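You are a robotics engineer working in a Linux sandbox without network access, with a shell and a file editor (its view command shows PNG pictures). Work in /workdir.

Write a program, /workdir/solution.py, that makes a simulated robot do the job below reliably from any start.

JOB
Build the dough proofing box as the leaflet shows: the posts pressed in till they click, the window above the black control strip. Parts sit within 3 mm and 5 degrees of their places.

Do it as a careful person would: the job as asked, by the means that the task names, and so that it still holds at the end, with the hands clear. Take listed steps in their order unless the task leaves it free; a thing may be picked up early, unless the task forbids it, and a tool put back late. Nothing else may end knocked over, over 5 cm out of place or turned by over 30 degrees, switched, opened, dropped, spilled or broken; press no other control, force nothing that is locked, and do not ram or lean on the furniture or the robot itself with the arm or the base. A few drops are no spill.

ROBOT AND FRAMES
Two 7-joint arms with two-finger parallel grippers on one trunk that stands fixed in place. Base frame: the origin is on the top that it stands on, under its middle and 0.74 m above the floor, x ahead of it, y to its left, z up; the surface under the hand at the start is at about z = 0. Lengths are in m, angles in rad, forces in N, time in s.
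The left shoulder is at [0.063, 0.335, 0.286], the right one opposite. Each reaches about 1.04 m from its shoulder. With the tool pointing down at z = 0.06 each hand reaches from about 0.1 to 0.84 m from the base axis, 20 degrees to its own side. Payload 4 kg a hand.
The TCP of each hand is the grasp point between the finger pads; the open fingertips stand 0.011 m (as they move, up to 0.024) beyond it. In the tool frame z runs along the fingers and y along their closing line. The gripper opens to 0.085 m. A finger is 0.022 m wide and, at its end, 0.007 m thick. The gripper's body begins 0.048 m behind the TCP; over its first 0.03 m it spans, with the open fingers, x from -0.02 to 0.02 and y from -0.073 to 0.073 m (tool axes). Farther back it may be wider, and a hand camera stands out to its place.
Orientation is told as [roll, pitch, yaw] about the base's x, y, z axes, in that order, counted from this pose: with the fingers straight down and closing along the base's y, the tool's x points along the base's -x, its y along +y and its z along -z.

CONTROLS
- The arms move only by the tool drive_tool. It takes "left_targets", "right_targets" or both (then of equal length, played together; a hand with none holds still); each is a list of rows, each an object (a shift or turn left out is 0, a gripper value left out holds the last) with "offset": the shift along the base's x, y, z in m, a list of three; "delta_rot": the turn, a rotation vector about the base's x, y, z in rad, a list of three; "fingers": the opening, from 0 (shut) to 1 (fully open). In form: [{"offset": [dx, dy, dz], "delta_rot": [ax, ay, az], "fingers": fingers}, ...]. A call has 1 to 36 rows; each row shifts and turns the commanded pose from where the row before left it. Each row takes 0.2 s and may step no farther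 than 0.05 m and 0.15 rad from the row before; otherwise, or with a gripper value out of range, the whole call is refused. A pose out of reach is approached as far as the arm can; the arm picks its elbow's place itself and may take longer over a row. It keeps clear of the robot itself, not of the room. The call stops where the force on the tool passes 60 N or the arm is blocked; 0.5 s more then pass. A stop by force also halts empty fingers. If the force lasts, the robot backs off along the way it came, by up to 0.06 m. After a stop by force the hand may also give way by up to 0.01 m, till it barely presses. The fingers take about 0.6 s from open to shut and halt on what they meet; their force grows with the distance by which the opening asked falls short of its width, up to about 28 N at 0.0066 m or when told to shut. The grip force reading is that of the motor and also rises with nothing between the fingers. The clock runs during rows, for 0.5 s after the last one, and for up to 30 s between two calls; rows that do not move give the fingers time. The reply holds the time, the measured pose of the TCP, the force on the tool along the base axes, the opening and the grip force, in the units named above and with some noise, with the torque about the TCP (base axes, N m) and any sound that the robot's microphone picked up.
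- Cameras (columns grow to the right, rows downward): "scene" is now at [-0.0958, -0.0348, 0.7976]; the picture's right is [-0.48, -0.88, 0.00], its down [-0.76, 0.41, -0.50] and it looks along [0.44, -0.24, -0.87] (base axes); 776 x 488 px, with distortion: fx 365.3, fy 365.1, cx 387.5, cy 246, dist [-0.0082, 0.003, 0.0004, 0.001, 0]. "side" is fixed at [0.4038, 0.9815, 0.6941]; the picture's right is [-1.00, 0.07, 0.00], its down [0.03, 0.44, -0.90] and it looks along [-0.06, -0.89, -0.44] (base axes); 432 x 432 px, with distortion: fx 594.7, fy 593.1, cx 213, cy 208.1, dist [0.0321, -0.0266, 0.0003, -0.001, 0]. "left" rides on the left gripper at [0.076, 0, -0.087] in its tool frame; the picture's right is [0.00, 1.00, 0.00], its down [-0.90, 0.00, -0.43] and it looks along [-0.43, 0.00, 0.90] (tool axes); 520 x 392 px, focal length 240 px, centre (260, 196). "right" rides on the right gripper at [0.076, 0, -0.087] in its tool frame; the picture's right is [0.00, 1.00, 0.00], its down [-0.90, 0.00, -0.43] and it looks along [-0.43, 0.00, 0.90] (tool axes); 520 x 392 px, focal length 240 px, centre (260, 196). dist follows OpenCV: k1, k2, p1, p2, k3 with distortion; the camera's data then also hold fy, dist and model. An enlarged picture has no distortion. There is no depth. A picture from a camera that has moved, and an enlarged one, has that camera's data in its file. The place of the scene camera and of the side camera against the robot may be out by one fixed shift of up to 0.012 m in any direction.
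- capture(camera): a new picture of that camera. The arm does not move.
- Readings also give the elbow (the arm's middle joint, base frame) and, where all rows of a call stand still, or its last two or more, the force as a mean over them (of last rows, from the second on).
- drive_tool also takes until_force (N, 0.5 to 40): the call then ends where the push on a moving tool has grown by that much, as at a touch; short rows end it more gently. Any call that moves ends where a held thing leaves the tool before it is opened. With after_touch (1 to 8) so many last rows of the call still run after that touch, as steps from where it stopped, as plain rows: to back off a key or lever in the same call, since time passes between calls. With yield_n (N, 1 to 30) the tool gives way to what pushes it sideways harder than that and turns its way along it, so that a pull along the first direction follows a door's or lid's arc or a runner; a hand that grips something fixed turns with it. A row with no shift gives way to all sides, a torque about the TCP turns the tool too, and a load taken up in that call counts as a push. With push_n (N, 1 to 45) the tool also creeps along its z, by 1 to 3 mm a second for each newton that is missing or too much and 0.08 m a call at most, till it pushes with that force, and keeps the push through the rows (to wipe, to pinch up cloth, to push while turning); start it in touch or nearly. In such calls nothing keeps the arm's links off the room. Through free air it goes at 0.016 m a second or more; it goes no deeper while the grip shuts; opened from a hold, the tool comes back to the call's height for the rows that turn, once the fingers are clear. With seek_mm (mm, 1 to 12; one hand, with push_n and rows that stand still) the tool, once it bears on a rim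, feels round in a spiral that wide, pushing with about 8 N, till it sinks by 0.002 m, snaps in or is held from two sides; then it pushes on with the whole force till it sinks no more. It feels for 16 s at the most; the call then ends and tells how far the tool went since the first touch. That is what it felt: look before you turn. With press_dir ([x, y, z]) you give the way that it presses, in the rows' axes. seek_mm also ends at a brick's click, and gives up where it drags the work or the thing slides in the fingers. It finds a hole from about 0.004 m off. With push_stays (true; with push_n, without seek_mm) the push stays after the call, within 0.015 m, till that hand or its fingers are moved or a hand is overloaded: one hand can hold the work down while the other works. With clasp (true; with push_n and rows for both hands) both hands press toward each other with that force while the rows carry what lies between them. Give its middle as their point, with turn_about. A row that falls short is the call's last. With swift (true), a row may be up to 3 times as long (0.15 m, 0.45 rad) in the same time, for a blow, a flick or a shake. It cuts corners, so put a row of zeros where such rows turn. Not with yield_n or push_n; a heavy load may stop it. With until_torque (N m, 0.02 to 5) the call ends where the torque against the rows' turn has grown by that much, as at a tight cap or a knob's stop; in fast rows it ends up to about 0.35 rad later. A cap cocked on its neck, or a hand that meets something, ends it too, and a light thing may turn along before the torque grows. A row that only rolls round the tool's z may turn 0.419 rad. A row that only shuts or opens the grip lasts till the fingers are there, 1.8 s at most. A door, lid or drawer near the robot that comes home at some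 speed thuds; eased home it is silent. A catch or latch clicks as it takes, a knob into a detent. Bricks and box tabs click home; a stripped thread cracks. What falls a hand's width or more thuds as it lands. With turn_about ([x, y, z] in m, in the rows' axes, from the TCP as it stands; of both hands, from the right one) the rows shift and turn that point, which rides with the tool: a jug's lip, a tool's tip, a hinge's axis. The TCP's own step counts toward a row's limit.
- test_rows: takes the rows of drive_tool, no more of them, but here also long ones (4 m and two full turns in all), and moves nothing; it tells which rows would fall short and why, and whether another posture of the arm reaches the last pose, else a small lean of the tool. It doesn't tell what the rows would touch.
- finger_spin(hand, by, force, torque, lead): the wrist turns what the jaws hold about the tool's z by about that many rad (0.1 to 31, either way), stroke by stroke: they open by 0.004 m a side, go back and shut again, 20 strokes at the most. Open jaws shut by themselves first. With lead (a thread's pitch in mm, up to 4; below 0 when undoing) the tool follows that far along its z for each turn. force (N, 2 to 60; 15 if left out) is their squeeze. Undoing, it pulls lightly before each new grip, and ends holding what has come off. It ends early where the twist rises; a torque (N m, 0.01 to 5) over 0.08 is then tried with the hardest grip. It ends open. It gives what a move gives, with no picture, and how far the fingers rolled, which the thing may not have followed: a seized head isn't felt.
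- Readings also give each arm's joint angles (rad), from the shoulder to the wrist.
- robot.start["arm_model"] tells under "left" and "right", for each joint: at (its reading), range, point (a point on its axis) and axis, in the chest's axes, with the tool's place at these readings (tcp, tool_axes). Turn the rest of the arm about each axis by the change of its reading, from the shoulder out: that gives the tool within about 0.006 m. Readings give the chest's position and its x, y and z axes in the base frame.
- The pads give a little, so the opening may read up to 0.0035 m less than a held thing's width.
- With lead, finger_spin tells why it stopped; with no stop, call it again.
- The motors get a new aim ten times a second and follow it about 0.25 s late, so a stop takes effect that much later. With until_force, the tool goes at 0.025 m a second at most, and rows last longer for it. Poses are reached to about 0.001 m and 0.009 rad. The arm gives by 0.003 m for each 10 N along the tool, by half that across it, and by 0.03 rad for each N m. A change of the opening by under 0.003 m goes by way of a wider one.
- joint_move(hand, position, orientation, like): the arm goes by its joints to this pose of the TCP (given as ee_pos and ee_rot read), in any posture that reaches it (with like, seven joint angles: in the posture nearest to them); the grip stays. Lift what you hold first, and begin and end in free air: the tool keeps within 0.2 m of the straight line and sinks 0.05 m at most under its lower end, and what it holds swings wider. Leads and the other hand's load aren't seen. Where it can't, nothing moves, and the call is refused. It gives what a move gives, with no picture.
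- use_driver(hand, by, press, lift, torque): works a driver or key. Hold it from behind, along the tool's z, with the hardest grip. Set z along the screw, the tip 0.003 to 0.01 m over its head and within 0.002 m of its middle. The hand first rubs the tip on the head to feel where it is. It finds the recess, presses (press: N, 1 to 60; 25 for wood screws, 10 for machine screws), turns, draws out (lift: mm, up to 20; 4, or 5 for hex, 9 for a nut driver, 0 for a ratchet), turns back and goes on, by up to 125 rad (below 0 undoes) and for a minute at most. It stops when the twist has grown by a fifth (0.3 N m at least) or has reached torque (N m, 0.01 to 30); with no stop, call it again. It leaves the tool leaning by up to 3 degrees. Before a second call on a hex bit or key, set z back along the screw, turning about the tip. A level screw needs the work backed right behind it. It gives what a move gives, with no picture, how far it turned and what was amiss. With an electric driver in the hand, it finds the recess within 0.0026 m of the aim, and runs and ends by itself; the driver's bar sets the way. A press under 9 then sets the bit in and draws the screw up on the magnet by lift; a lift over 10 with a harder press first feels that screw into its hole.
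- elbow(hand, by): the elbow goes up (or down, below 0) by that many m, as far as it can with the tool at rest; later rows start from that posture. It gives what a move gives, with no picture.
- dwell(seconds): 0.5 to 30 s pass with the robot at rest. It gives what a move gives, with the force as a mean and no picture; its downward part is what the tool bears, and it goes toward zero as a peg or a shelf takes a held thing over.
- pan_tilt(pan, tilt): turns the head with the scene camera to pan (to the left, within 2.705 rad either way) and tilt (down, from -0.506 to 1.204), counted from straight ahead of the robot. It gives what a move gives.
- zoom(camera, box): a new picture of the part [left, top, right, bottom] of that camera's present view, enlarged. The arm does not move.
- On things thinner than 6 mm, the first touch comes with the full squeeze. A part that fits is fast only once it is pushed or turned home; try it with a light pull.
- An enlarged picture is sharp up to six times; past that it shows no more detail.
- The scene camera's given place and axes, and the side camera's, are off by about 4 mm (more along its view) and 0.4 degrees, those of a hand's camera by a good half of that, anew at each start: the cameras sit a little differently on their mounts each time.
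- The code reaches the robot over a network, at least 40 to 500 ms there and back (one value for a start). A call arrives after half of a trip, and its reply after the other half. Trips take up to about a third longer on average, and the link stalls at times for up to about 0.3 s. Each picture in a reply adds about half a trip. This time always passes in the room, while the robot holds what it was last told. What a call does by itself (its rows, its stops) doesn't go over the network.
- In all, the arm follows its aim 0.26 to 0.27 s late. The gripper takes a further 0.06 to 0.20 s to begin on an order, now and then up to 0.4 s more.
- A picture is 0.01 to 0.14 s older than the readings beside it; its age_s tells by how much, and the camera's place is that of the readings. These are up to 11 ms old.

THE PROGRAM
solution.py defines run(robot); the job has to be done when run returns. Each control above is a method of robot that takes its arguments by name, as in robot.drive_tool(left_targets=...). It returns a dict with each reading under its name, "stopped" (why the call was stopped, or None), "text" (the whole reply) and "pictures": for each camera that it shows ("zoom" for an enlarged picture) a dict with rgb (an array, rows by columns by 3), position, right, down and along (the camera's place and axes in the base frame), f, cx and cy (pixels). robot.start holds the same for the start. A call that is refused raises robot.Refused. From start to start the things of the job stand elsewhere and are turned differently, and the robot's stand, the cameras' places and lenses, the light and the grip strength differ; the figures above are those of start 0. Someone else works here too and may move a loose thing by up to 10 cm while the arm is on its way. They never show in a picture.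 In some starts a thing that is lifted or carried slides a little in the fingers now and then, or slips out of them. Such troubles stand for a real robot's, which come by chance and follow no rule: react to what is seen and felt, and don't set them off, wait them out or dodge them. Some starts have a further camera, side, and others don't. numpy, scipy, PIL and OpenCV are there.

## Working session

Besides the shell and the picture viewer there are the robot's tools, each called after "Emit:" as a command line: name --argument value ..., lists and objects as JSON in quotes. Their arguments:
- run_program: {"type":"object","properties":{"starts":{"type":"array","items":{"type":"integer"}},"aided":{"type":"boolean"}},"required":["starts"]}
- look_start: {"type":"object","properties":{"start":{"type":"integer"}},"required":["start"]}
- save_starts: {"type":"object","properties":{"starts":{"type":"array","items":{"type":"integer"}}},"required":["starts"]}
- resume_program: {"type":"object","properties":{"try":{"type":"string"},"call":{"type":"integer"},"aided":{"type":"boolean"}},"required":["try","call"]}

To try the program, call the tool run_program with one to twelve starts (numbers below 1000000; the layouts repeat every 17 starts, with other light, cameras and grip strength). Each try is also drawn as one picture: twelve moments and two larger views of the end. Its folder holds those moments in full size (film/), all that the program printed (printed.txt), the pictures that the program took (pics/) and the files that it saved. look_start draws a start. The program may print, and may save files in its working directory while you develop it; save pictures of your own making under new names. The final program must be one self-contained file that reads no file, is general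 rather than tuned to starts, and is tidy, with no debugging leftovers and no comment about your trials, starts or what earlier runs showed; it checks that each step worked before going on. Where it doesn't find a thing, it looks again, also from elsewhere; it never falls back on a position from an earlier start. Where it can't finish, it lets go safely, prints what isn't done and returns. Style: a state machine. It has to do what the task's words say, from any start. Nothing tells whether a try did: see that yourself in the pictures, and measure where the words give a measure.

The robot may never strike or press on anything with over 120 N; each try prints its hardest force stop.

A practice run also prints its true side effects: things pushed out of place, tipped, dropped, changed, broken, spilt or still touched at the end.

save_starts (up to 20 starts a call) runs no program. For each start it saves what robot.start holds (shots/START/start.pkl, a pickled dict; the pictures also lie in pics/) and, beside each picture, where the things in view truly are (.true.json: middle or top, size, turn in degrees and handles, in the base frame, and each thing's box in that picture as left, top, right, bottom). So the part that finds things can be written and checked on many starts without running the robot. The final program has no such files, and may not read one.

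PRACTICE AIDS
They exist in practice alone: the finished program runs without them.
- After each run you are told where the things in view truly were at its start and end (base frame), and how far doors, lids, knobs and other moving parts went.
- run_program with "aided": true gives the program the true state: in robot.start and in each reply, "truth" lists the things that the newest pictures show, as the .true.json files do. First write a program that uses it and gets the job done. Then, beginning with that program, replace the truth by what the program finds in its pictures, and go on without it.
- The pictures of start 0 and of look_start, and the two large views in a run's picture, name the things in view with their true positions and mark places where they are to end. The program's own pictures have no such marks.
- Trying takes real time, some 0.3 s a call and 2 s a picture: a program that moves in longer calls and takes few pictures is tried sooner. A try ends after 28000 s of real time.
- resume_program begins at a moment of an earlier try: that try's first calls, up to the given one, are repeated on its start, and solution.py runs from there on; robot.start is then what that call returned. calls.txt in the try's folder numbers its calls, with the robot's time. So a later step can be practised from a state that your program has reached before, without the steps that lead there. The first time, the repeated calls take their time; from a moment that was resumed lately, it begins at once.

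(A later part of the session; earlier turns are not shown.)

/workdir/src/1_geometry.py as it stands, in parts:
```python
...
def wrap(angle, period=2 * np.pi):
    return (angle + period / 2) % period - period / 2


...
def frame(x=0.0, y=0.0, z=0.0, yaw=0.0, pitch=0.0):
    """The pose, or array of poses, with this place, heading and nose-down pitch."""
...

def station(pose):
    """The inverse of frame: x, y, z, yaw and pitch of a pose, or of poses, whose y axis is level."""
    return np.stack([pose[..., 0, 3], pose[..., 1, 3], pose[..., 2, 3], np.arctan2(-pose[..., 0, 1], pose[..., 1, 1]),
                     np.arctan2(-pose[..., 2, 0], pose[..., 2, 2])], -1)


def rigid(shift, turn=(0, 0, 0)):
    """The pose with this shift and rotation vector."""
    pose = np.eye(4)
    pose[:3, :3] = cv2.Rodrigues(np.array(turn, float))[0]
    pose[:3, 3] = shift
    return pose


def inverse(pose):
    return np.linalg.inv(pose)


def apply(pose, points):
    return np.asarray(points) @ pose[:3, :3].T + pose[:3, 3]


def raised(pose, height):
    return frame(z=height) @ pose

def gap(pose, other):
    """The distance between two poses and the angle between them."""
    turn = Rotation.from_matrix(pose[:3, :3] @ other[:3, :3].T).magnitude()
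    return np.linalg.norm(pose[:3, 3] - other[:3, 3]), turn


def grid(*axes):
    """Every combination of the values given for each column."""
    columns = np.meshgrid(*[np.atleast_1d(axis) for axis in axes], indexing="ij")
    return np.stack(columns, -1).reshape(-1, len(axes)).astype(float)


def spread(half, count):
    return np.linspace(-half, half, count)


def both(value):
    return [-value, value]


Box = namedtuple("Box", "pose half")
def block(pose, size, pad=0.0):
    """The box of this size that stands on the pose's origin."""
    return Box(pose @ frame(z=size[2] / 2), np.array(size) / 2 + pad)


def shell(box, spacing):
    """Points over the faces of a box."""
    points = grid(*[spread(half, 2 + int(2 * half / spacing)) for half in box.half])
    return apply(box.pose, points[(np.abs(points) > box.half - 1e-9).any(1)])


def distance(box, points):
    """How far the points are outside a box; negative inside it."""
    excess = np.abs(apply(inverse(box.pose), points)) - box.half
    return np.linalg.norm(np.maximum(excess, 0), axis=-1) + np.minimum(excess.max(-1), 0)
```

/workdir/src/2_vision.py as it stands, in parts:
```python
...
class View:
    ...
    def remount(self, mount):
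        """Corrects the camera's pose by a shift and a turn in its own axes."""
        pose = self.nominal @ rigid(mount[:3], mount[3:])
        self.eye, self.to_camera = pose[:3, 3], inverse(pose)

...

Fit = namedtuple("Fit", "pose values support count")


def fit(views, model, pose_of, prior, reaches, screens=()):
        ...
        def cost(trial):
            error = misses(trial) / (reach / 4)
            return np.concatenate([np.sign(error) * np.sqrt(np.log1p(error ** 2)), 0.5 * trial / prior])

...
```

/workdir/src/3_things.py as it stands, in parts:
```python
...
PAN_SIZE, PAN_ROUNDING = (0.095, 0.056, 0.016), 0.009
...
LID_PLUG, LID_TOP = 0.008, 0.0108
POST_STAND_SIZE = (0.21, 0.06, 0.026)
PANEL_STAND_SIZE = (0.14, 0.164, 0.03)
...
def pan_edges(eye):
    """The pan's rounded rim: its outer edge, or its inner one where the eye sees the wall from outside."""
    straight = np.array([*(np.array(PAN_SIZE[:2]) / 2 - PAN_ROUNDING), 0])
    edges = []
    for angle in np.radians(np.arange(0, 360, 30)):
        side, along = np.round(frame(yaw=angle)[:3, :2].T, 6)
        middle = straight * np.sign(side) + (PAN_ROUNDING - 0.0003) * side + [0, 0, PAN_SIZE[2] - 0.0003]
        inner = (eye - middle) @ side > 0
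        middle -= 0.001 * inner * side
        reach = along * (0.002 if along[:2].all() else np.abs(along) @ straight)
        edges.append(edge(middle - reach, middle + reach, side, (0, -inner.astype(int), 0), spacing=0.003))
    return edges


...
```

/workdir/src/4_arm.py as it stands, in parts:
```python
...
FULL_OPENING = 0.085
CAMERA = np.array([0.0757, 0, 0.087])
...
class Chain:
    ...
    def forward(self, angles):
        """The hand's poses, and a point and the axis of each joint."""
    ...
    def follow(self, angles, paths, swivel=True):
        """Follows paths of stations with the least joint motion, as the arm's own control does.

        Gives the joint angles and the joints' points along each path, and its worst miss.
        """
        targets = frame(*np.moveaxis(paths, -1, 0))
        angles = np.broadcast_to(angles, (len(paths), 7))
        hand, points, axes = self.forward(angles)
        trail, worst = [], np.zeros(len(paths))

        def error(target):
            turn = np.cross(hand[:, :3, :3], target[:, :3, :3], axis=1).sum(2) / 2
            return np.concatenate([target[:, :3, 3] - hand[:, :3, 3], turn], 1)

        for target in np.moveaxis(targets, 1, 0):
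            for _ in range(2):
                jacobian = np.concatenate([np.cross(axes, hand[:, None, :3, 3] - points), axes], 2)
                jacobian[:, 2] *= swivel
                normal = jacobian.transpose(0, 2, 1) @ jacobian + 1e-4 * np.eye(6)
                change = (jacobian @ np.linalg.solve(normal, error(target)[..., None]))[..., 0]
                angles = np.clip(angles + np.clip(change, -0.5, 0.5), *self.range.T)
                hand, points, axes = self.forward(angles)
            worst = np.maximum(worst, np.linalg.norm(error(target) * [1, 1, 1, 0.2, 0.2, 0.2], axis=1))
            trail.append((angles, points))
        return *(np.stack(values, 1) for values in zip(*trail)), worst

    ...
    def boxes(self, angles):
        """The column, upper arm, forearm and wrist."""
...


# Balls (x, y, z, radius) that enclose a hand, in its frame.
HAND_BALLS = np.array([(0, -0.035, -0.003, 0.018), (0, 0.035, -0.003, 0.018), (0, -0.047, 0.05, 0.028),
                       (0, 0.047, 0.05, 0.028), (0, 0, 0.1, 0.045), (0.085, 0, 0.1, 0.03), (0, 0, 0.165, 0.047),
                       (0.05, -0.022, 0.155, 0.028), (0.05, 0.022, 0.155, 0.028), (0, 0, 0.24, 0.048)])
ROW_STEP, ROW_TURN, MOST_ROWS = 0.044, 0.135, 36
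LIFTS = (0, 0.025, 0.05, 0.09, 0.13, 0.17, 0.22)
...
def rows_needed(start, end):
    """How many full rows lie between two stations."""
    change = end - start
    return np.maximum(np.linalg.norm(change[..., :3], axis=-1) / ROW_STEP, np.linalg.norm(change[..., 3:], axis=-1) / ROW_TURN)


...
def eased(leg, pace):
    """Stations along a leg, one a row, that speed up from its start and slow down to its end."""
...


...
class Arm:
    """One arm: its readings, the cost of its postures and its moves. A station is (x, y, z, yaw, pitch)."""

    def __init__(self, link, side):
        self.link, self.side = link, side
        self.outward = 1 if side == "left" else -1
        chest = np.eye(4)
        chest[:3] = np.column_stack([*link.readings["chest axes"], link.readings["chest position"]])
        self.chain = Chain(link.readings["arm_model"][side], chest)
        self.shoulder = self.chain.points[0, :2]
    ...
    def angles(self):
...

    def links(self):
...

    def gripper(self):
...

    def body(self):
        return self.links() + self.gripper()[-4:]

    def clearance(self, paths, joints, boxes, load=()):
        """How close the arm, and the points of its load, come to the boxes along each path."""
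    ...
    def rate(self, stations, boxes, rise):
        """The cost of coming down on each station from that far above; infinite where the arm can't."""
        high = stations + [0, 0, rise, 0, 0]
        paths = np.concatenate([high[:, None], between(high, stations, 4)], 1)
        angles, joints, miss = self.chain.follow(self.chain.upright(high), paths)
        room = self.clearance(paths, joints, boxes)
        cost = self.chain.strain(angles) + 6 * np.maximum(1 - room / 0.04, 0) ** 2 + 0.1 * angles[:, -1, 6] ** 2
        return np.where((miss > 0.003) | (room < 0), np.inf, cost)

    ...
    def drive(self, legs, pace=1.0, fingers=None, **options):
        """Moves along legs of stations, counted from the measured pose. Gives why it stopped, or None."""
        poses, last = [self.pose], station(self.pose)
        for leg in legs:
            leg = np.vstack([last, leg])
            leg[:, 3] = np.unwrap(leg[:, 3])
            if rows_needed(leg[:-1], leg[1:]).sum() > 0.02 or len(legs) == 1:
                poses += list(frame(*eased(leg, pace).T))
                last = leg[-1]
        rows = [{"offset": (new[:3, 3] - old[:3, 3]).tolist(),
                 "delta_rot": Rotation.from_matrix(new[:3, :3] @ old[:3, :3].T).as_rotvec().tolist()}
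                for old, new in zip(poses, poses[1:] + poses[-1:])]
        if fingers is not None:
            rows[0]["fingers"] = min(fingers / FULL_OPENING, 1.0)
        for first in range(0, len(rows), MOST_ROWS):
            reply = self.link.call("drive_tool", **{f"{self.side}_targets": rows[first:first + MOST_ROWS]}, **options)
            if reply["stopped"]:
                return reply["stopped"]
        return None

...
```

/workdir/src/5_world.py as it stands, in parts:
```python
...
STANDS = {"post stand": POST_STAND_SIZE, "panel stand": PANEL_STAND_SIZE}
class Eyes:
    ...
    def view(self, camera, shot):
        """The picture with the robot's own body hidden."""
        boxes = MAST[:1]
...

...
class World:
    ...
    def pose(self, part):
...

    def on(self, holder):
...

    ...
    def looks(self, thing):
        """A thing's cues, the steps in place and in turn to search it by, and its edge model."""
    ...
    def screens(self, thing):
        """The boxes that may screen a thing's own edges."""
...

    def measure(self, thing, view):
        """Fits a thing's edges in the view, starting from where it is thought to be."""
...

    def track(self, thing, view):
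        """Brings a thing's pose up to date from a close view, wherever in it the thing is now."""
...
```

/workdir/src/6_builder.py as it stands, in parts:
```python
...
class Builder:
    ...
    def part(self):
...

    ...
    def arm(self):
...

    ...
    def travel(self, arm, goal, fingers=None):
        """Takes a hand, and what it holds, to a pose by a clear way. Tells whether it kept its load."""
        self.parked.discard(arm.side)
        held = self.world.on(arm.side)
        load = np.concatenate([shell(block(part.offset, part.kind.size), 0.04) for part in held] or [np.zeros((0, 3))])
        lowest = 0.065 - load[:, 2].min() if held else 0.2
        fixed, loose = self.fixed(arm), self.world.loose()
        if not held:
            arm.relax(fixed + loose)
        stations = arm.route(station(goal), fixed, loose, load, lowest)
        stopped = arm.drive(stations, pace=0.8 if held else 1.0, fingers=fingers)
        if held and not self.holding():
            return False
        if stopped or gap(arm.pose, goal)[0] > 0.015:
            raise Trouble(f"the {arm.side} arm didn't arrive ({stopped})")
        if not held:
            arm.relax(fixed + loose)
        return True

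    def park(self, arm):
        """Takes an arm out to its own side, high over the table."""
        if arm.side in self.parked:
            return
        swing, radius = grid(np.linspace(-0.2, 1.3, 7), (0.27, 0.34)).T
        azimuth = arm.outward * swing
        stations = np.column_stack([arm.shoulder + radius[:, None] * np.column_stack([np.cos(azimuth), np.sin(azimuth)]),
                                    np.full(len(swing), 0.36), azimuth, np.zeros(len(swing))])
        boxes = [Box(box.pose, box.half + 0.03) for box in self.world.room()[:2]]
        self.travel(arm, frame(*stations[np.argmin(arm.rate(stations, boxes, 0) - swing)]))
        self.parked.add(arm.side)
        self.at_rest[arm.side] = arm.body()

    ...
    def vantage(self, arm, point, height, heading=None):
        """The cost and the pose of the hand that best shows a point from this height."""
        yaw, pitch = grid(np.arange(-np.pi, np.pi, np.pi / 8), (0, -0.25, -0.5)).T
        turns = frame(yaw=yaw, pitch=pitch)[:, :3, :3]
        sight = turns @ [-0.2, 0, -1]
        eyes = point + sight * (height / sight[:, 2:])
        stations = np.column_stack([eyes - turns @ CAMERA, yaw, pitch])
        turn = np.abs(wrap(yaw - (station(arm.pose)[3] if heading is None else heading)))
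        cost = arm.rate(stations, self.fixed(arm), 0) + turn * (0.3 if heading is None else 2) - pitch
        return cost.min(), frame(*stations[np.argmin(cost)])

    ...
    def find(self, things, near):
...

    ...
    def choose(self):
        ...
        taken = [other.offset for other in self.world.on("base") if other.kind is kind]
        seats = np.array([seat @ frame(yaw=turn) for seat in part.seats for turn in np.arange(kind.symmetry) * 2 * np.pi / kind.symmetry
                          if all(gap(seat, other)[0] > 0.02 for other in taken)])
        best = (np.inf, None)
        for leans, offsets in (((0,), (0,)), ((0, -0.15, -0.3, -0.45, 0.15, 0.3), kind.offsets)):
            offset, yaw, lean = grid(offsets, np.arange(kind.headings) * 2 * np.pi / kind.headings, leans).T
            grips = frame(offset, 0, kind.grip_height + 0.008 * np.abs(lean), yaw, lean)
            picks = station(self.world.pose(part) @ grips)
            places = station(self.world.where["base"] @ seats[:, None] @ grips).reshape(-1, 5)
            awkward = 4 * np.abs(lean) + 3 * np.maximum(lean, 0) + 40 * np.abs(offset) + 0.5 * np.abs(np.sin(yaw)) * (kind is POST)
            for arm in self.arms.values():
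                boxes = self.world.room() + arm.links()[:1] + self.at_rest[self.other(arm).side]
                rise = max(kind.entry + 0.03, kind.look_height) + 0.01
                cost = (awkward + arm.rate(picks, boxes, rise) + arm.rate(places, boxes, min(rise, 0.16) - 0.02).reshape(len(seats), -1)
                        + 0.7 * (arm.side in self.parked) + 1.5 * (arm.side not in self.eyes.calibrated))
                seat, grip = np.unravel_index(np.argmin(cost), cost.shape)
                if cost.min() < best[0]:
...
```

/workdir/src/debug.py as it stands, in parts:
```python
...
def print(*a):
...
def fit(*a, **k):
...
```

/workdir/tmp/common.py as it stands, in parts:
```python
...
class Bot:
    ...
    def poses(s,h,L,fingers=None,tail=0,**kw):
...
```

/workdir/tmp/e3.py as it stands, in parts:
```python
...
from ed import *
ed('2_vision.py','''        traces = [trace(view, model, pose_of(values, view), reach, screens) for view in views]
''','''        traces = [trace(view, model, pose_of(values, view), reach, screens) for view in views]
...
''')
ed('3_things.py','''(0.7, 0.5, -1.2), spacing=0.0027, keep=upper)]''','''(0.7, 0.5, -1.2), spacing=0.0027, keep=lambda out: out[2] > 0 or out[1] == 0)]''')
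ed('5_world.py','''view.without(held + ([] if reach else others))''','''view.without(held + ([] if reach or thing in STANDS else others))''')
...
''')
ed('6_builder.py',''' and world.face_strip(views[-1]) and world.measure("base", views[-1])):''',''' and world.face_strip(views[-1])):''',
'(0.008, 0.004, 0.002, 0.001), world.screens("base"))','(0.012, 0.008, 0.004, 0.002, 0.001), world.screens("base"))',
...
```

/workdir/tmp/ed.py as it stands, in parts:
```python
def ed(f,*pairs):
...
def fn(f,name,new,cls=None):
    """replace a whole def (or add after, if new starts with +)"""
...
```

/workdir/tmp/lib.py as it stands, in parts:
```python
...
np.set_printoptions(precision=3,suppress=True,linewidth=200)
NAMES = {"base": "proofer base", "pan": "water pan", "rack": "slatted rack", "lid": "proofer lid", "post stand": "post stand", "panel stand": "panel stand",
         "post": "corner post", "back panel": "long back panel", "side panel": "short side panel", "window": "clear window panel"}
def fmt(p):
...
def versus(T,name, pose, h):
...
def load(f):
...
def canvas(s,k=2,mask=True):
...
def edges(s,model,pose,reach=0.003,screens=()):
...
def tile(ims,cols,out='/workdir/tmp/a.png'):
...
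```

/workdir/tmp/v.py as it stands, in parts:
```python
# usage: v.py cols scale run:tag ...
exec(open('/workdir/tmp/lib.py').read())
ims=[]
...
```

```bash
cd /workdir && grep -h "out of reach\|blocked" runs/011*/log.txt | sed 's/.*op 0//' | cut -c1-700 | head -5; grep -h "find .* 0.15 [0-9.]* (" runs/011*/log.txt | grep -v base | head; grep -c SEARCH runs/011*/log.txt | tr '\n' ' '; cat > tmp/t.py <<'E'
exec(open('/workdir/tmp/lib.py').read())
ims=[]
s=load('011_start7:294'); r=s.w.measure('panel stand',s.v); ims.append(canvas(s,1.3)); edges(s,s.w.looks('panel stand')[3],r.pose,0.003,s.w.screens('panel stand'))
s=load('011_start12:290'); ims.append(canvas(s,1.3)); edges(s,s.w.looks('base')[3],s.w.where['base'],0.003,s.w.screens('base'))
s=load('011_start1:169'); ims.append(canvas(s,1.3)); edges(s,post_edges,s.w.pose(s.part),0.003)
s=load('011_start0:062'); ims.append(canvas(s,1.3)); edges(s,rack_edges,s.b.arm.pose@inverse(s.b.plan.grip),0.003)
s=load('011_start2:305'); ims.append(canvas(s,0.87))
s=load('011_start2:304'); ims.append(canvas(s,1.3))
tile(ims,3)
E
python3 tmp/t.py
```

```text
.0199  [('left hand out of reach, approached as far as the arm can', 'row 20 (row 20: the arm would meet the other arm; short by 0.004 m and 0.017 rad)')]
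.0399  [('left hand out of reach, approached as far as the arm can', 'row 3 (row 3: the arm would meet the other arm; short by 0.016 m and 0.0 rad)')]
.0318  [('left hand out of reach, approached as far as the arm can', 'row 1 (row 1: the arm would meet the other arm; short by 0.018 m and 0.0 rad)')]
    #27 find pan 0.15 0.68 (0.3355 -0.7310 0.0000 y-139.0 p0.0) TRUE-EST(-0.3 0.3 0.0 y-2.0 tilt0)
    #121 find post stand 0.15 0.93 (0.4412 0.1076 0.0000 y-101.3 p0.0) TRUE-EST(-0.6 0.7 0.0 y-1.7 tilt0)
    #123 find post stand 0.15 0.96 (0.4415 0.1081 0.0000 y-101.3 p0.0) TRUE-EST(-0.0 0.5 0.0 y-1.7 tilt0)
    #163 find post stand 0.15 0.62 (0.4440 0.1096 0.0000 y-101.4 p0.0) TRUE-EST(2.0 -1.7 0.0 y-1.6 tilt0)
    #22 find pan 0.15 0.88 (0.3108 -0.5426 0.0000 y-102.8 p0.0) TRUE-EST(-2.0 1.8 0.0 y0.8 tilt0)
    #108 find post stand 0.15 0.76 (0.4485 0.2405 0.0000 y-73.3 p0.0) TRUE-EST(0.7 0.4 0.0 y-1.7 tilt0)
    #132 find post stand 0.15 0.70 (0.4512 0.2396 0.0000 y-75.8 p0.0) TRUE-EST(-0.9 -2.1 0.0 y0.8 tilt0)
    #156 find post stand 0.15 0.63 (0.4518 0.2380 0.0000 y-75.9 p0.0) TRUE-EST(-2.6 -2.2 0.0 y0.9 tilt0)
    #158 find post stand 0.15 0.62 (0.4499 0.2370 0.0000 y-75.9 p0.0) TRUE-EST(-3.2 -0.1 0.0 y0.9 tilt0)
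    #53 find rack 0.15 0.68 (0.5887 -0.6943 0.0000 y-9.4 p0.0) TRUE-EST(33.3 2.7 0.0 y6.4 tilt0)
runs/011_start0/log.txt:0 runs/011_start1/log.txt:0 runs/011_start10/log.txt:0 runs/011_start12/log.txt:0 runs/011_start2/log.txt:0 runs/011_start3/log.txt:0 runs/011_start4/log.txt:0 runs/011_start5/log.txt:0 runs/011_start6/log.txt:0 runs/011_start7/log.txt:4 runs/011_start8/log.txt:0 runs/011_start9/log.txt:1 
```

View /workdir/tmp/a.png

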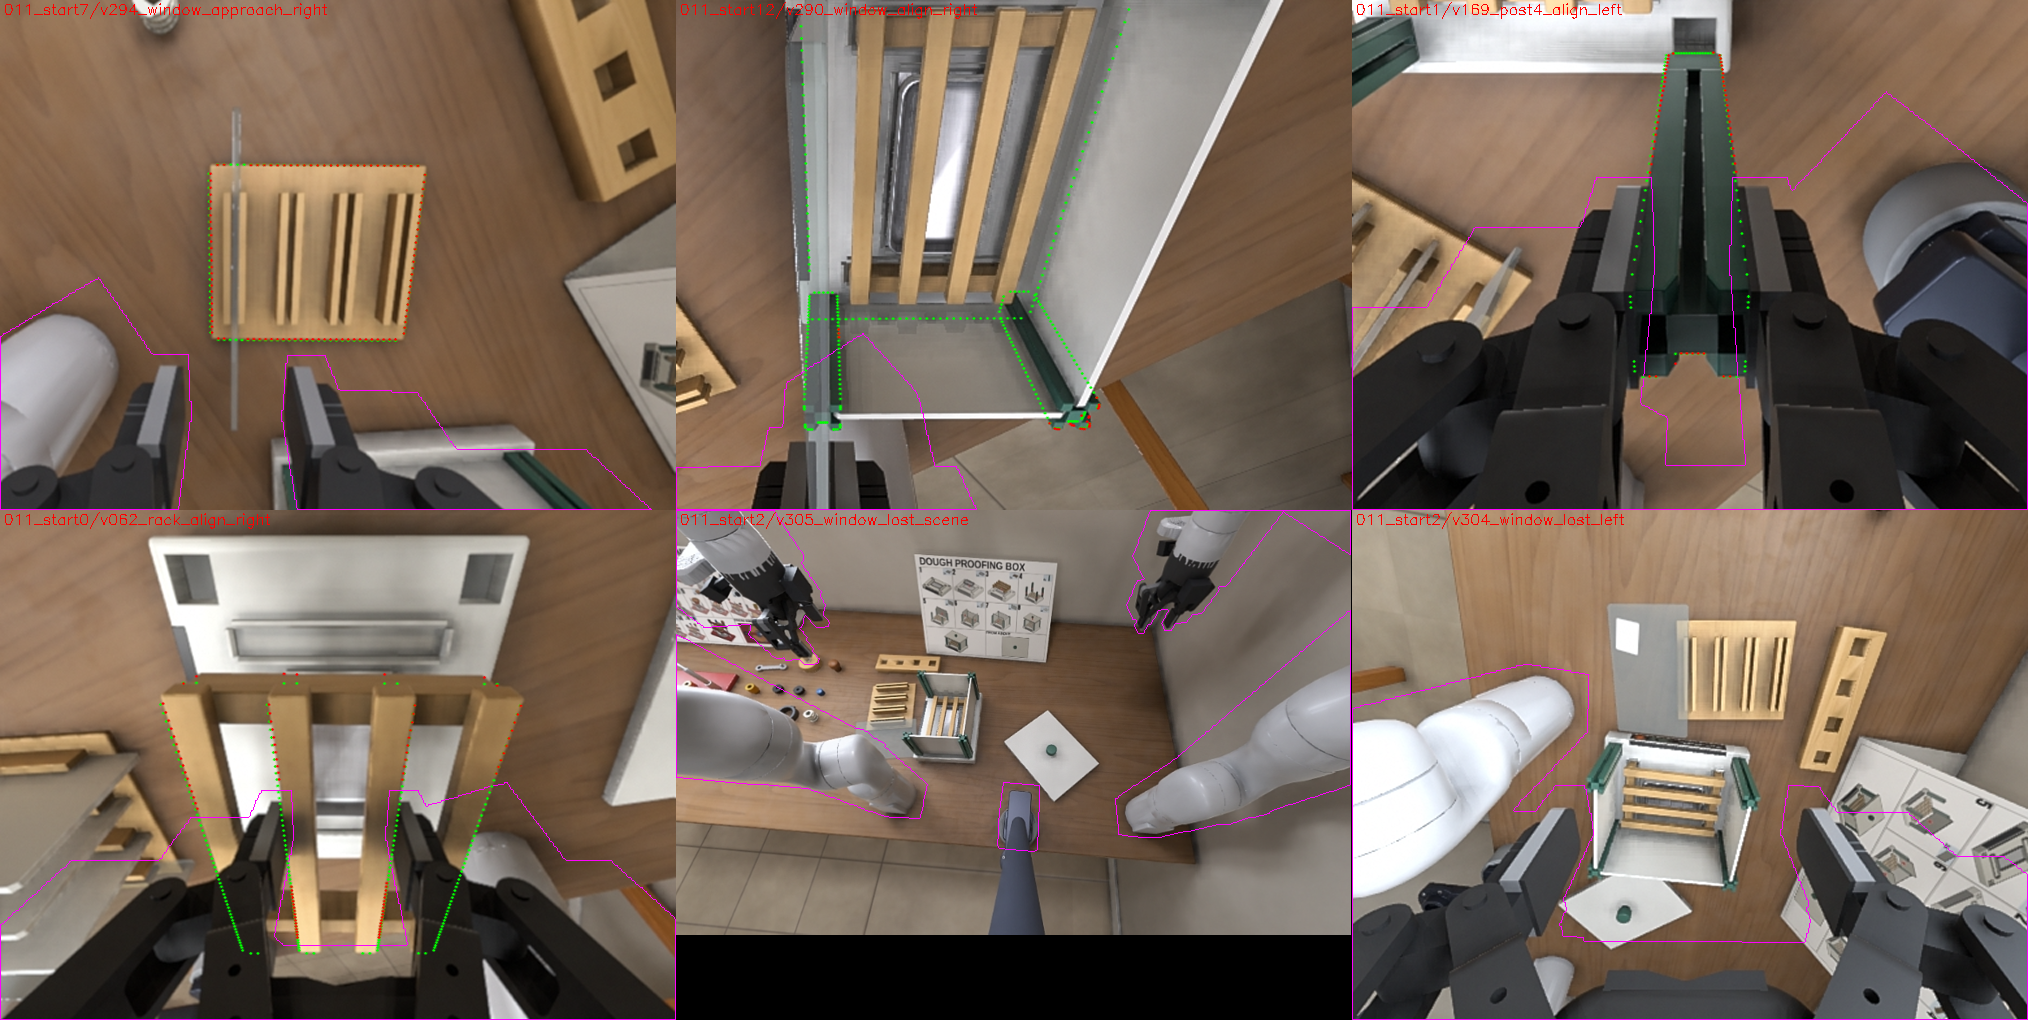

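```bash
cd /workdir && cat > tmp/t.py <<'E'
exec(open('/workdir/tmp/lib.py').read())
s=load('011_start0:183'); a=s.b.arms['left']; o=s.b.arms['right']
print(fmt(a.pose),a.angles,o.angles)
h,j,_=a.chain.forward(a.angles[None]); 
for b in o.body(): print(np.round(b.pose[:3,3],3),np.round(b.half,3),a.clearance(station(h)[None],j[None],[b]))
print(o.chain.forward(o.angles[None])[1][0])
for thing,pat in (('panel stand','*panel*_approach'),('panel stand','window_approach'),('post stand','post*_approach'),('rack','rack_approach'),('lid','lid_approach'),('base','pan_calibrate'),('pan','pan_approach')):
    R=[]
    for f in sorted(glob.glob('/workdir/runs/011*/v*_%s_[lr]*.pkl'%pat))[:40]:
        s=load(f)
        if thing=='base': continue
        if not s.w.track(thing,s.v): continue
        P=s.w.where[thing]; sz={**STANDS}.get(thing) or s.w.on(thing)[0].kind.size
        r=fit([s.v],s.w.looks(thing)[3],lambda v,_:P@frame(v[0],v[1],0,v[2])@np.diag([1+v[3]/sz[0],1+v[4]/sz[1],1,1]),(0.01,0.01,0.1,0.01,0.01),(0.004,0.002,0.001),s.w.screens(thing))
        R.append([r.support,r.count,r.values[3]*1e3,r.values[4]*1e3])
    if R: print(thing,len(R),np.median(R,0),np.std(R,0))
E
python3 tmp/t.py
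```

```text
(0.1503 -0.2772 0.1828 y-22.6 p7.9) [ 1.513  0.908  0.4    0.878 -0.417  1.501 -0.798] [-1.265  0.07   0.038  1.623 -0.003  1.447  0.005]
[ 0.058 -0.331  0.143] [0.05  0.05  0.193] [0.005]
[ 0.059 -0.346  0.496] [0.05 0.05 0.26] [0.007]
[ 0.108 -0.51   0.686] [0.05  0.05  0.207] [0.136]
[ 0.153 -0.659  0.598] [0.05 0.05 0.12] [0.261]
[ 0.184 -0.651  0.387] [0.021 0.012 0.022] [0.277]
[ 0.196 -0.647  0.412] [0.021 0.022 0.028] [0.273]
[ 0.152 -0.659  0.457] [0.033 0.045 0.042] [0.267]
[ 0.171 -0.727  0.478] [0.04  0.045 0.05 ] [0.328]
[[ 0.06  -0.33   0.158]
 [ 0.055 -0.332  0.286]
 [ 0.053 -0.348  0.496]
 [ 0.064 -0.36   0.706]
 [ 0.125 -0.558  0.68 ]
 [ 0.153 -0.659  0.667]
 [ 0.153 -0.659  0.5  ]]
panel stand 36 [ 1.    39.5   -0.013  0.039] [0.015 7.479 0.399 0.224]
panel stand 12 [ 0.959 75.5    0.033 -0.289] [ 0.025 20.077  0.391  1.971]
post stand 40 [ 1.    86.5   -0.018 -0.692] [ 0.    13.18   0.548  0.106]
rack 26 [  1.    201.5    -0.569  -0.451] [ 0.028 33.228  0.294  0.218]
lid 6 [  1.    105.5     0.289   0.572] [ 0.    27.408  0.501  0.3  ]
pan 26 [ 0.989 89.     0.328  0.626] [0.016 4.047 0.378 0.313]
```

```bash
cd /workdir && cp -r src /tmp/src_011 && cat > tmp/e1.py <<'E'
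exec(open('/workdir/tmp/ed.py').read())
f='1_geometry.py'
fn(f,'frame','''
def frame(x=0.0, y=0.0, z=0.0, yaw=0.0, pitch=0.0, roll=0.0):
    """The pose, or array of poses, with this place and heading, then tilted by the rotation vector (roll, pitch, 0)."""
    x, y, z, yaw, pitch, roll = np.broadcast_arrays(x, y, z, yaw, pitch, roll)
    half = np.hypot(pitch, roll) / 2
    a, b, w = roll * np.sinc(half / np.pi) / 2, pitch * np.sinc(half / np.pi) / 2, np.cos(half)
    first, second = np.array([1 - 2 * b * b, 2 * a * b, 2 * w * b]), np.array([2 * a * b, 1 - 2 * a * a, -2 * w * a])
    cos, sin, zero = np.cos(yaw), np.sin(yaw), np.zeros(x.shape)
    rows = [[*(cos * first - sin * second), x], [*(sin * first + cos * second), y],
            [-2 * w * b, 2 * w * a, 2 * w * w - 1, z], [zero, zero, zero, zero + 1]]
    return np.moveaxis(np.array(rows, float), (0, 1), (-2, -1))
''')
fn(f,'station','''
def station(pose):
    """The inverse of frame: x, y, z, yaw, pitch and roll of a pose or of an array of poses."""
    scale = 1 / np.maximum(np.sinc(tilt(pose) / np.pi), 1e-9)
    yaw = np.arctan2(pose[..., 1, 0] - pose[..., 0, 1], pose[..., 0, 0] + pose[..., 1, 1])
    return np.stack([*np.moveaxis(pose[..., :3, 3], -1, 0), yaw, -pose[..., 2, 0] * scale, pose[..., 2, 1] * scale], -1)


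def posed(stations):
    return frame(*np.moveaxis(stations, -1, 0))


def tilt(pose):
    """The angle between a pose's z axis and the vertical."""
    return np.arccos(np.clip(pose[..., 2, 2], -1, 1))
''')
fn(f,'apply','''
def apply(pose, points):
    """The points as moved by a pose; by an array of poses, one set of points for each."""
    shift = pose[:3, 3] if pose.ndim == 2 else pose[..., None, :3, 3]
    return np.asarray(points) @ pose[..., :3, :3].swapaxes(-1, -2) + shift
''')
fn(f,'distance','''+
def room_left(boxes, balls, poses):
    """How near the balls (x, y, z, radius) come to the boxes when they ride on each of the poses."""
    centres = apply(poses, balls[:, :3])
    return np.min([(distance(box, centres) - balls[:, 3]).min(-1) for box in boxes], 0)
''')
fn(f,'shell','''+
def beads(boxes, spacing):
    """Balls of no radius over the faces of the boxes."""
    return np.pad(np.concatenate([shell(box, spacing) for box in boxes] or [np.zeros((0, 3))]), ((0, 0), (0, 1)))
''')
f='2_vision.py'
ed(f,'''            return np.concatenate([np.sign(error) * np.sqrt(np.log1p(error ** 2)), 0.5 * trial / prior])''',
'''            return np.concatenate([np.sign(error) * np.sqrt(np.log1p(error ** 2) / POINTS_ALIKE), trial / prior])''',
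'''Fit = namedtuple("Fit", "pose values support count")
''','''Fit = namedtuple("Fit", "pose values support count")
POINTS_ALIKE = 6    # neighbouring edge points share their errors, so about this many count as one
''')
f='4_arm.py'
ed(f,'targets = frame(*np.moveaxis(paths, -1, 0))','targets = posed(paths)',
'''# Balls (x, y, z, radius) that enclose a hand, in its frame.
HAND_BALLS = np.array([(0, -0.035, -0.003, 0.018), (0, 0.035, -0.003, 0.018), (0, -0.047, 0.05, 0.028),
                       (0, 0.047, 0.05, 0.028), (0, 0, 0.1, 0.045), (0.085, 0, 0.1, 0.03), (0, 0, 0.165, 0.047),
                       (0.05, -0.022, 0.155, 0.028), (0.05, 0.022, 0.155, 0.028), (0, 0, 0.24, 0.048)])
''','''# Balls (x, y, z, radius) that enclose a hand, in its frame: behind the fingers, and roughly as a whole.
PALM_BALLS = np.array([(0, 0, 0.072, 0.024), (0, 0, 0.1, 0.045), (0.085, 0, 0.1, 0.03), (0, 0, 0.165, 0.047),
                       (0.05, -0.022, 0.155, 0.028), (0.05, 0.022, 0.155, 0.028), (0, 0, 0.24, 0.048)])
HAND_BALLS = np.concatenate([grid(0, both(0.035), -0.003, 0.018), grid(0, both(0.047), 0.05, 0.028), PALM_BALLS[1:]])


def finger_length(opening):
    """How far the fingertips stand beyond the TCP."""
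    return 0.024 - 0.013 * (opening / FULL_OPENING) ** 2


def hand_balls(opening):
    """Balls that closely enclose a hand whose fingers stand this far apart."""
    pad, tip = opening / 2, -finger_length(opening)
    return np.concatenate([grid(spread(0.0075, 3), both(pad + 0.0037), (tip + 0.0037, tip + 0.011), 0.0037),
                           grid(both(0.005), both(pad + 0.007), (tip + 0.02, tip + 0.032), 0.007),
                           grid(both(0.008), both(pad + 0.013), tip + 0.05, 0.013),
                           grid(0, both(pad / 2 + 0.031), 0.06, 0.022), PALM_BALLS])


''',
'''    return np.maximum(np.linalg.norm(change[..., :3], axis=-1) / ROW_STEP, np.linalg.norm(change[..., 3:], axis=-1) / ROW_TURN)''',
'''    turn = np.abs(change[..., 3]) + np.linalg.norm(change[..., 4:], axis=-1)
    return np.maximum(np.linalg.norm(change[..., :3], axis=-1) / ROW_STEP, turn / ROW_TURN)''',
'ROW_STEP, ROW_TURN, MOST_ROWS = 0.044, 0.135, 36','ROW_STEP, ROW_TURN, MOST_ROWS = 0.044, 0.14, 36',
'A station is (x, y, z, yaw, pitch).','A station is (x, y, z, yaw, pitch, roll).',
'high = stations + [0, 0, rise, 0, 0]','high = stations + [0, 0, rise, 0, 0, 0]',
'poses += list(frame(*eased(leg, pace).T))','poses += list(posed(eased(leg, pace)))',
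'''        return self.links() + self.gripper()[-4:]''','''        """The arm and its hand, with the margin that the robot keeps between its arms."""
        return [Box(box.pose, box.half + 0.015) for box in self.links() + self.gripper()[-4:]]''')
fn(f,'clearance','''
    def clearance(self, paths, joints, boxes, load=HAND_BALLS[:0]):
        """How close the arm, and the balls of its load, come to the boxes along each path."""
        balls = np.concatenate([HAND_BALLS, load])
        elbow, wrist = joints[:, :, 3:4], joints[:, :, 5:6]
        forearm = elbow + (wrist - elbow) * np.linspace(0, 1, 4)[:, None]
        centres = np.concatenate([apply(posed(paths), balls[:, :3]), forearm], 2).reshape(len(paths), -1, 3)
        radii = np.tile(np.concatenate([balls[:, 3], [0.06, 0.05, 0.05, 0.055]]), paths.shape[1])
        return np.min([(distance(box, centres) - radii).min(1) for box in boxes], 0)
''')
f='6_builder.py'
ed(f,'np.full(len(swing), 0.36), azimuth, np.zeros(len(swing))])','np.full(len(swing), 0.36), azimuth, np.zeros((len(swing), 2))])',
'stations = np.column_stack([eyes - turns @ CAMERA, yaw, pitch])','stations = np.column_stack([eyes - turns @ CAMERA, yaw, pitch, 0 * yaw])',
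'.reshape(-1, 5)','.reshape(-1, 6)',
'load = np.concatenate([shell(block(part.offset, part.kind.size), 0.04) for part in held] or [np.zeros((0, 3))])','load = beads([block(part.offset, part.kind.size) for part in held], 0.04)')
ed('3_things.py','POST_STAND_SIZE = (0.21, 0.06, 0.026)','POST_STAND_SIZE = (0.21, 0.0593, 0.026)','(PAN_ROUNDING - 0.0003) * side','PAN_ROUNDING * side','middle -= 0.001 * inner','middle -= 0.0012 * inner')
E
python3 tmp/e1.py; cat tmp/pl.sh; cat tmp/fake.py; cat > tmp/t.py <<'E'
exec(open('/workdir/tmp/lib.py').read())
v=np.random.randn(5,6); print(np.abs(station(posed(v))-np.c_[v[:,:3],wrap(v[:,3]),v[:,4:]]).max(), np.abs(frame(0,0,0,0.3,0.5,-0.8)-rigid((0,0,0),(0,0,0.3))@rigid((0,0,0),(-0.8,0.5,0))).max())
# recalibrate from saved views
E=[]
for d in sorted(glob.glob('/workdir/runs/011*')):
    F=sorted(glob.glob(d+'/v*_calibrate_[lr]*.pkl'))
    for k in range(0,len(F),4):
        S_=[load(f) for f in F[k:k+4]]; w=S_[-1].w; views=[s.v for s in S_]; w.find('base',views[-1],0.025); B=w.where['base']
        def mounted(values, view):
            view.remount(values[3:]); return B @ frame(values[0], values[1], 0, values[2])
        r=fit(views, base_edges, mounted, [0.01, 0.01, 0.1] + [0.003] * 3 + [0.005] * 3,(0.012, 0.008, 0.004, 0.002, 0.001), w.screens("base"))
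        print(d[-7:],F[k][-9:-4],'%.2f'%r.support,r.values[3:]*1e3,versus(S_[-1].T,'base',r.pose,0.039))
E
python3 tmp/t.py
```

```text
cd /workdir; export OMP_NUM_THREADS=1 OPENBLAS_NUM_THREADS=1; (python3 tmp/fake.py "range(9)" > tmp/o1.txt 2>&1 &  python3 tmp/fake.py "range(9,17)" > tmp/o2.txt 2>&1; wait); cat tmp/o1.txt tmp/o2.txt | grep -v "is built" | cut -c1-260
"""Kinematic stand-in robot with true places: tests only the planning."""
import sys,pickle,time,glob; sys.path.insert(0,'/workdir/tmp')
sys.argv=sys.argv+['']
from lay import truth
exec(''.join(open(f).read() for f in sorted(glob.glob('/workdir/src/[1-9]_*.py'))))
np.set_printoptions(precision=3,suppress=True,linewidth=200)
def tpose(s):
    T=truth(s%17); 
    for k,v in truth(s%17+17).items():
        if len(v)>len(T.get(k,[])): T[k]=v
    o={}
    def f(t,dy=0): return frame(t['centre'][0],t['centre'][1],0,np.radians(t['yaw']))@frame(y=dy)
    for k,n in dict(base='proofer base',lid='proofer lid',pan='water pan',rack='slatted rack').items(): o[k]=f(T[n][0])
    o['panel stand']=f(T['long back panel'][0],-0.063)
    o['post stand']=frame(*np.mean([t['centre'][:2] for t in T['corner post']],0),0,np.radians(T['corner post'][0]['yaw']))
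    return o
class Fake:
    class Refused(Exception): pass
    def __init__(s,n):
        s.start=pickle.load(open(f'/workdir/shots/{n}/start.pkl','rb')); s.r=dict(s.start); s.rows=0; s.worst=1; s.q=0
    def drive_tool(s,**k):
        h='left' if 'left_targets' in k else 'right'; arm=s.b.arms[h]; p=arm.pose; P=[]
        for r in k[h+'_targets']:
            assert np.linalg.norm(r.get('offset',[0]))<=0.05 and np.linalg.norm(r.get('delta_rot',[0]))<=0.15,r
            p=p.copy(); p[:3,3]+=r.get('offset',0); p[:3,:3]=rigid((0,0,0),r.get('delta_rot',(0,0,0)))[:3,:3]@p[:3,:3]; P.append(station(p))
            if 'fingers' in r: s.r[h+'_opening']=r['fingers']*0.085 or s.b.part.kind.width
        s.rows+=len(P)+2.5
        q,j,miss=arm.chain.follow(arm.angles,np.array([P])); room=arm.clearance(np.array([P]),j,s.b.fixed(arm))[0]
        if (miss[0]>0.003 or room<0.01) and s.state not in('align','seat','release'): print('   !! miss %.3f room %.3f'%(miss[0],room),s.state,s.b.todo[0].name if s.b.todo else '',q[0,-1])
        s.r=dict(s.r); s.r[h+'_joint angles']=q[0,-1]; s.r[h+'_ee_pos']=p[:3,3]; s.r[h+'_ee_rot']=Rotation.from_matrix((p@frame(yaw=np.pi))[:3,:3]).as_euler('xyz'); s.r['stopped']=None
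        return s.r
    def joint_move(s,hand,like,**k): s.r=dict(s.r); s.r[hand+'_joint angles']=np.array(like); s.rows+=12; s.q+=1; return s.r
    def dwell(s,**k): return s.r
def test(n):
    f=Fake(n); b=Builder(f); f.b=b; tp=tpose(n); t0=time.time()
    v0=b.eyes.view('scene',f.start['pictures']['scene']); b.world.find_room(v0); b.world.find_room=lambda v:True
    b.eyes.look=lambda *a:None; b.find=lambda *a:b.world.where.update(tp); b.world.track=lambda *a:True; b.measure_hold=lambda *a:None
    def cal(): b.eyes.calibrated.add(b.arm.side); b.part.tries-=1; return b.choose
    b.calibrate=cal; st=b.survey; o=''
    try:
        while st:
            f.state=st.__name__; st=st()
            if f.state=='grip': g=station(b.plan.grip); o+=' %s:%s%.1f'%(b.part.name[:2],b.arm.side[0],b.plan_cost)+('(%.0f,%.2f)'%(g[0]*1e3,g[4]) if g[0] or abs(g[4])>0.01 else '')
    except Trouble as t: o+=' TROUBLE %s in %s %s'%(t,f.state,b.part.name)
    print(n,o,'sim %.0f cpu %.0f jm %d'%(f.rows*0.2,time.time()-t0,f.q),flush=True)
if __name__=='__main__':
    for n in eval(sys.argv[1]): test(n)
4.440892098500626e-16 2.220446049250313e-16
_start0 right 1.00 [-1.583 -0.962 -1.521  2.823  5.154 -3.108]  T-E(-0.0 -0.8 0.5 y-0.1 tilt0)
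_start0 _left 0.97 [ 3.528  2.127 -3.943 -2.671  0.656  6.685]  T-E(0.5 0.7 0.5 y0.2 tilt0)
_start1 right 1.00 [ 1.257  0.912  0.963  0.833  1.63  -1.819]  T-E(-0.6 -0.5 0.5 y0.2 tilt0)
_start1 _left 0.99 [ 1.02   2.462 -1.821  0.743  2.683 -0.597]  T-E(0.6 0.4 0.5 y0.0 tilt0)
start10 right 0.93 [-1.263 -1.658  3.827  0.707 -4.421  2.877]  T-E(0.4 0.9 0.5 y0.5 tilt0)
start12 right 1.00 [ 2.439  0.79   1.892  5.484 -2.413  2.972]  T-E(-1.0 -0.5 0.5 y0.4 tilt0)
_start2 right 1.00 [ 0.794  0.165  0.473 -4.712  2.647  1.426]  T-E(0.6 -0.1 0.5 y-0.2 tilt0)
_start2 _left 1.00 [ 1.522  2.154 -0.311 -2.727 -3.815 -0.707]  T-E(-0.3 0.9 0.5 y-0.3 tilt0)
_start3 right 1.00 [-1.467 -0.052  2.389  1.552  4.617 -3.459]  T-E(0.3 -0.5 0.5 y-0.4 tilt0)
_start3 _left 1.00 [-0.249  1.12  -1.407  2.655  3.275  4.601]  T-E(-0.6 -0.5 0.5 y-0.3 tilt0)
_start4 right 1.00 [-0.542 -0.551 -4.98  -1.619  1.769  2.435]  T-E(1.3 -1.1 0.5 y0.3 tilt0)
_start5 right 1.00 [ 0.331  0.75   1.485 -0.633 -0.045  1.125]  T-E(-0.5 0.4 0.5 y-0.3 tilt0)
_start5 _left 1.00 [ 0.314  1.166  4.3   -0.725  1.865 -0.316]  T-E(0.4 -0.8 0.5 y-0.3 tilt0)
_start6 right 1.00 [-1.149  1.069  4.461  0.771 -0.217  1.391]  T-E(0.4 -0.4 0.5 y0.3 tilt0)
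_start7 right 1.00 [-1.422 -1.242 -1.595 -1.223  1.528 -3.049]  T-E(0.8 0.7 0.5 y-0.2 tilt0)
_start7 _left 1.00 [-2.194  0.52  -2.102  2.676 -4.417 -0.248]  T-E(-0.4 0.1 0.5 y-0.2 tilt0)
_start8 right 1.00 [-0.728  2.074  2.021  1.571  1.145  3.112]  T-E(0.6 0.4 0.5 y-0.1 tilt0)
_start8 _left 0.97 [ 1.171 -0.59   3.064  0.741 -4.297  2.002]  T-E(0.2 1.7 0.5 y0.0 tilt0)
_start9 right 1.00 [ 2.138  0.557 -6.023  3.666 -0.231  2.799]  T-E(0.3 0.0 0.5 y0.0 tilt0)
```

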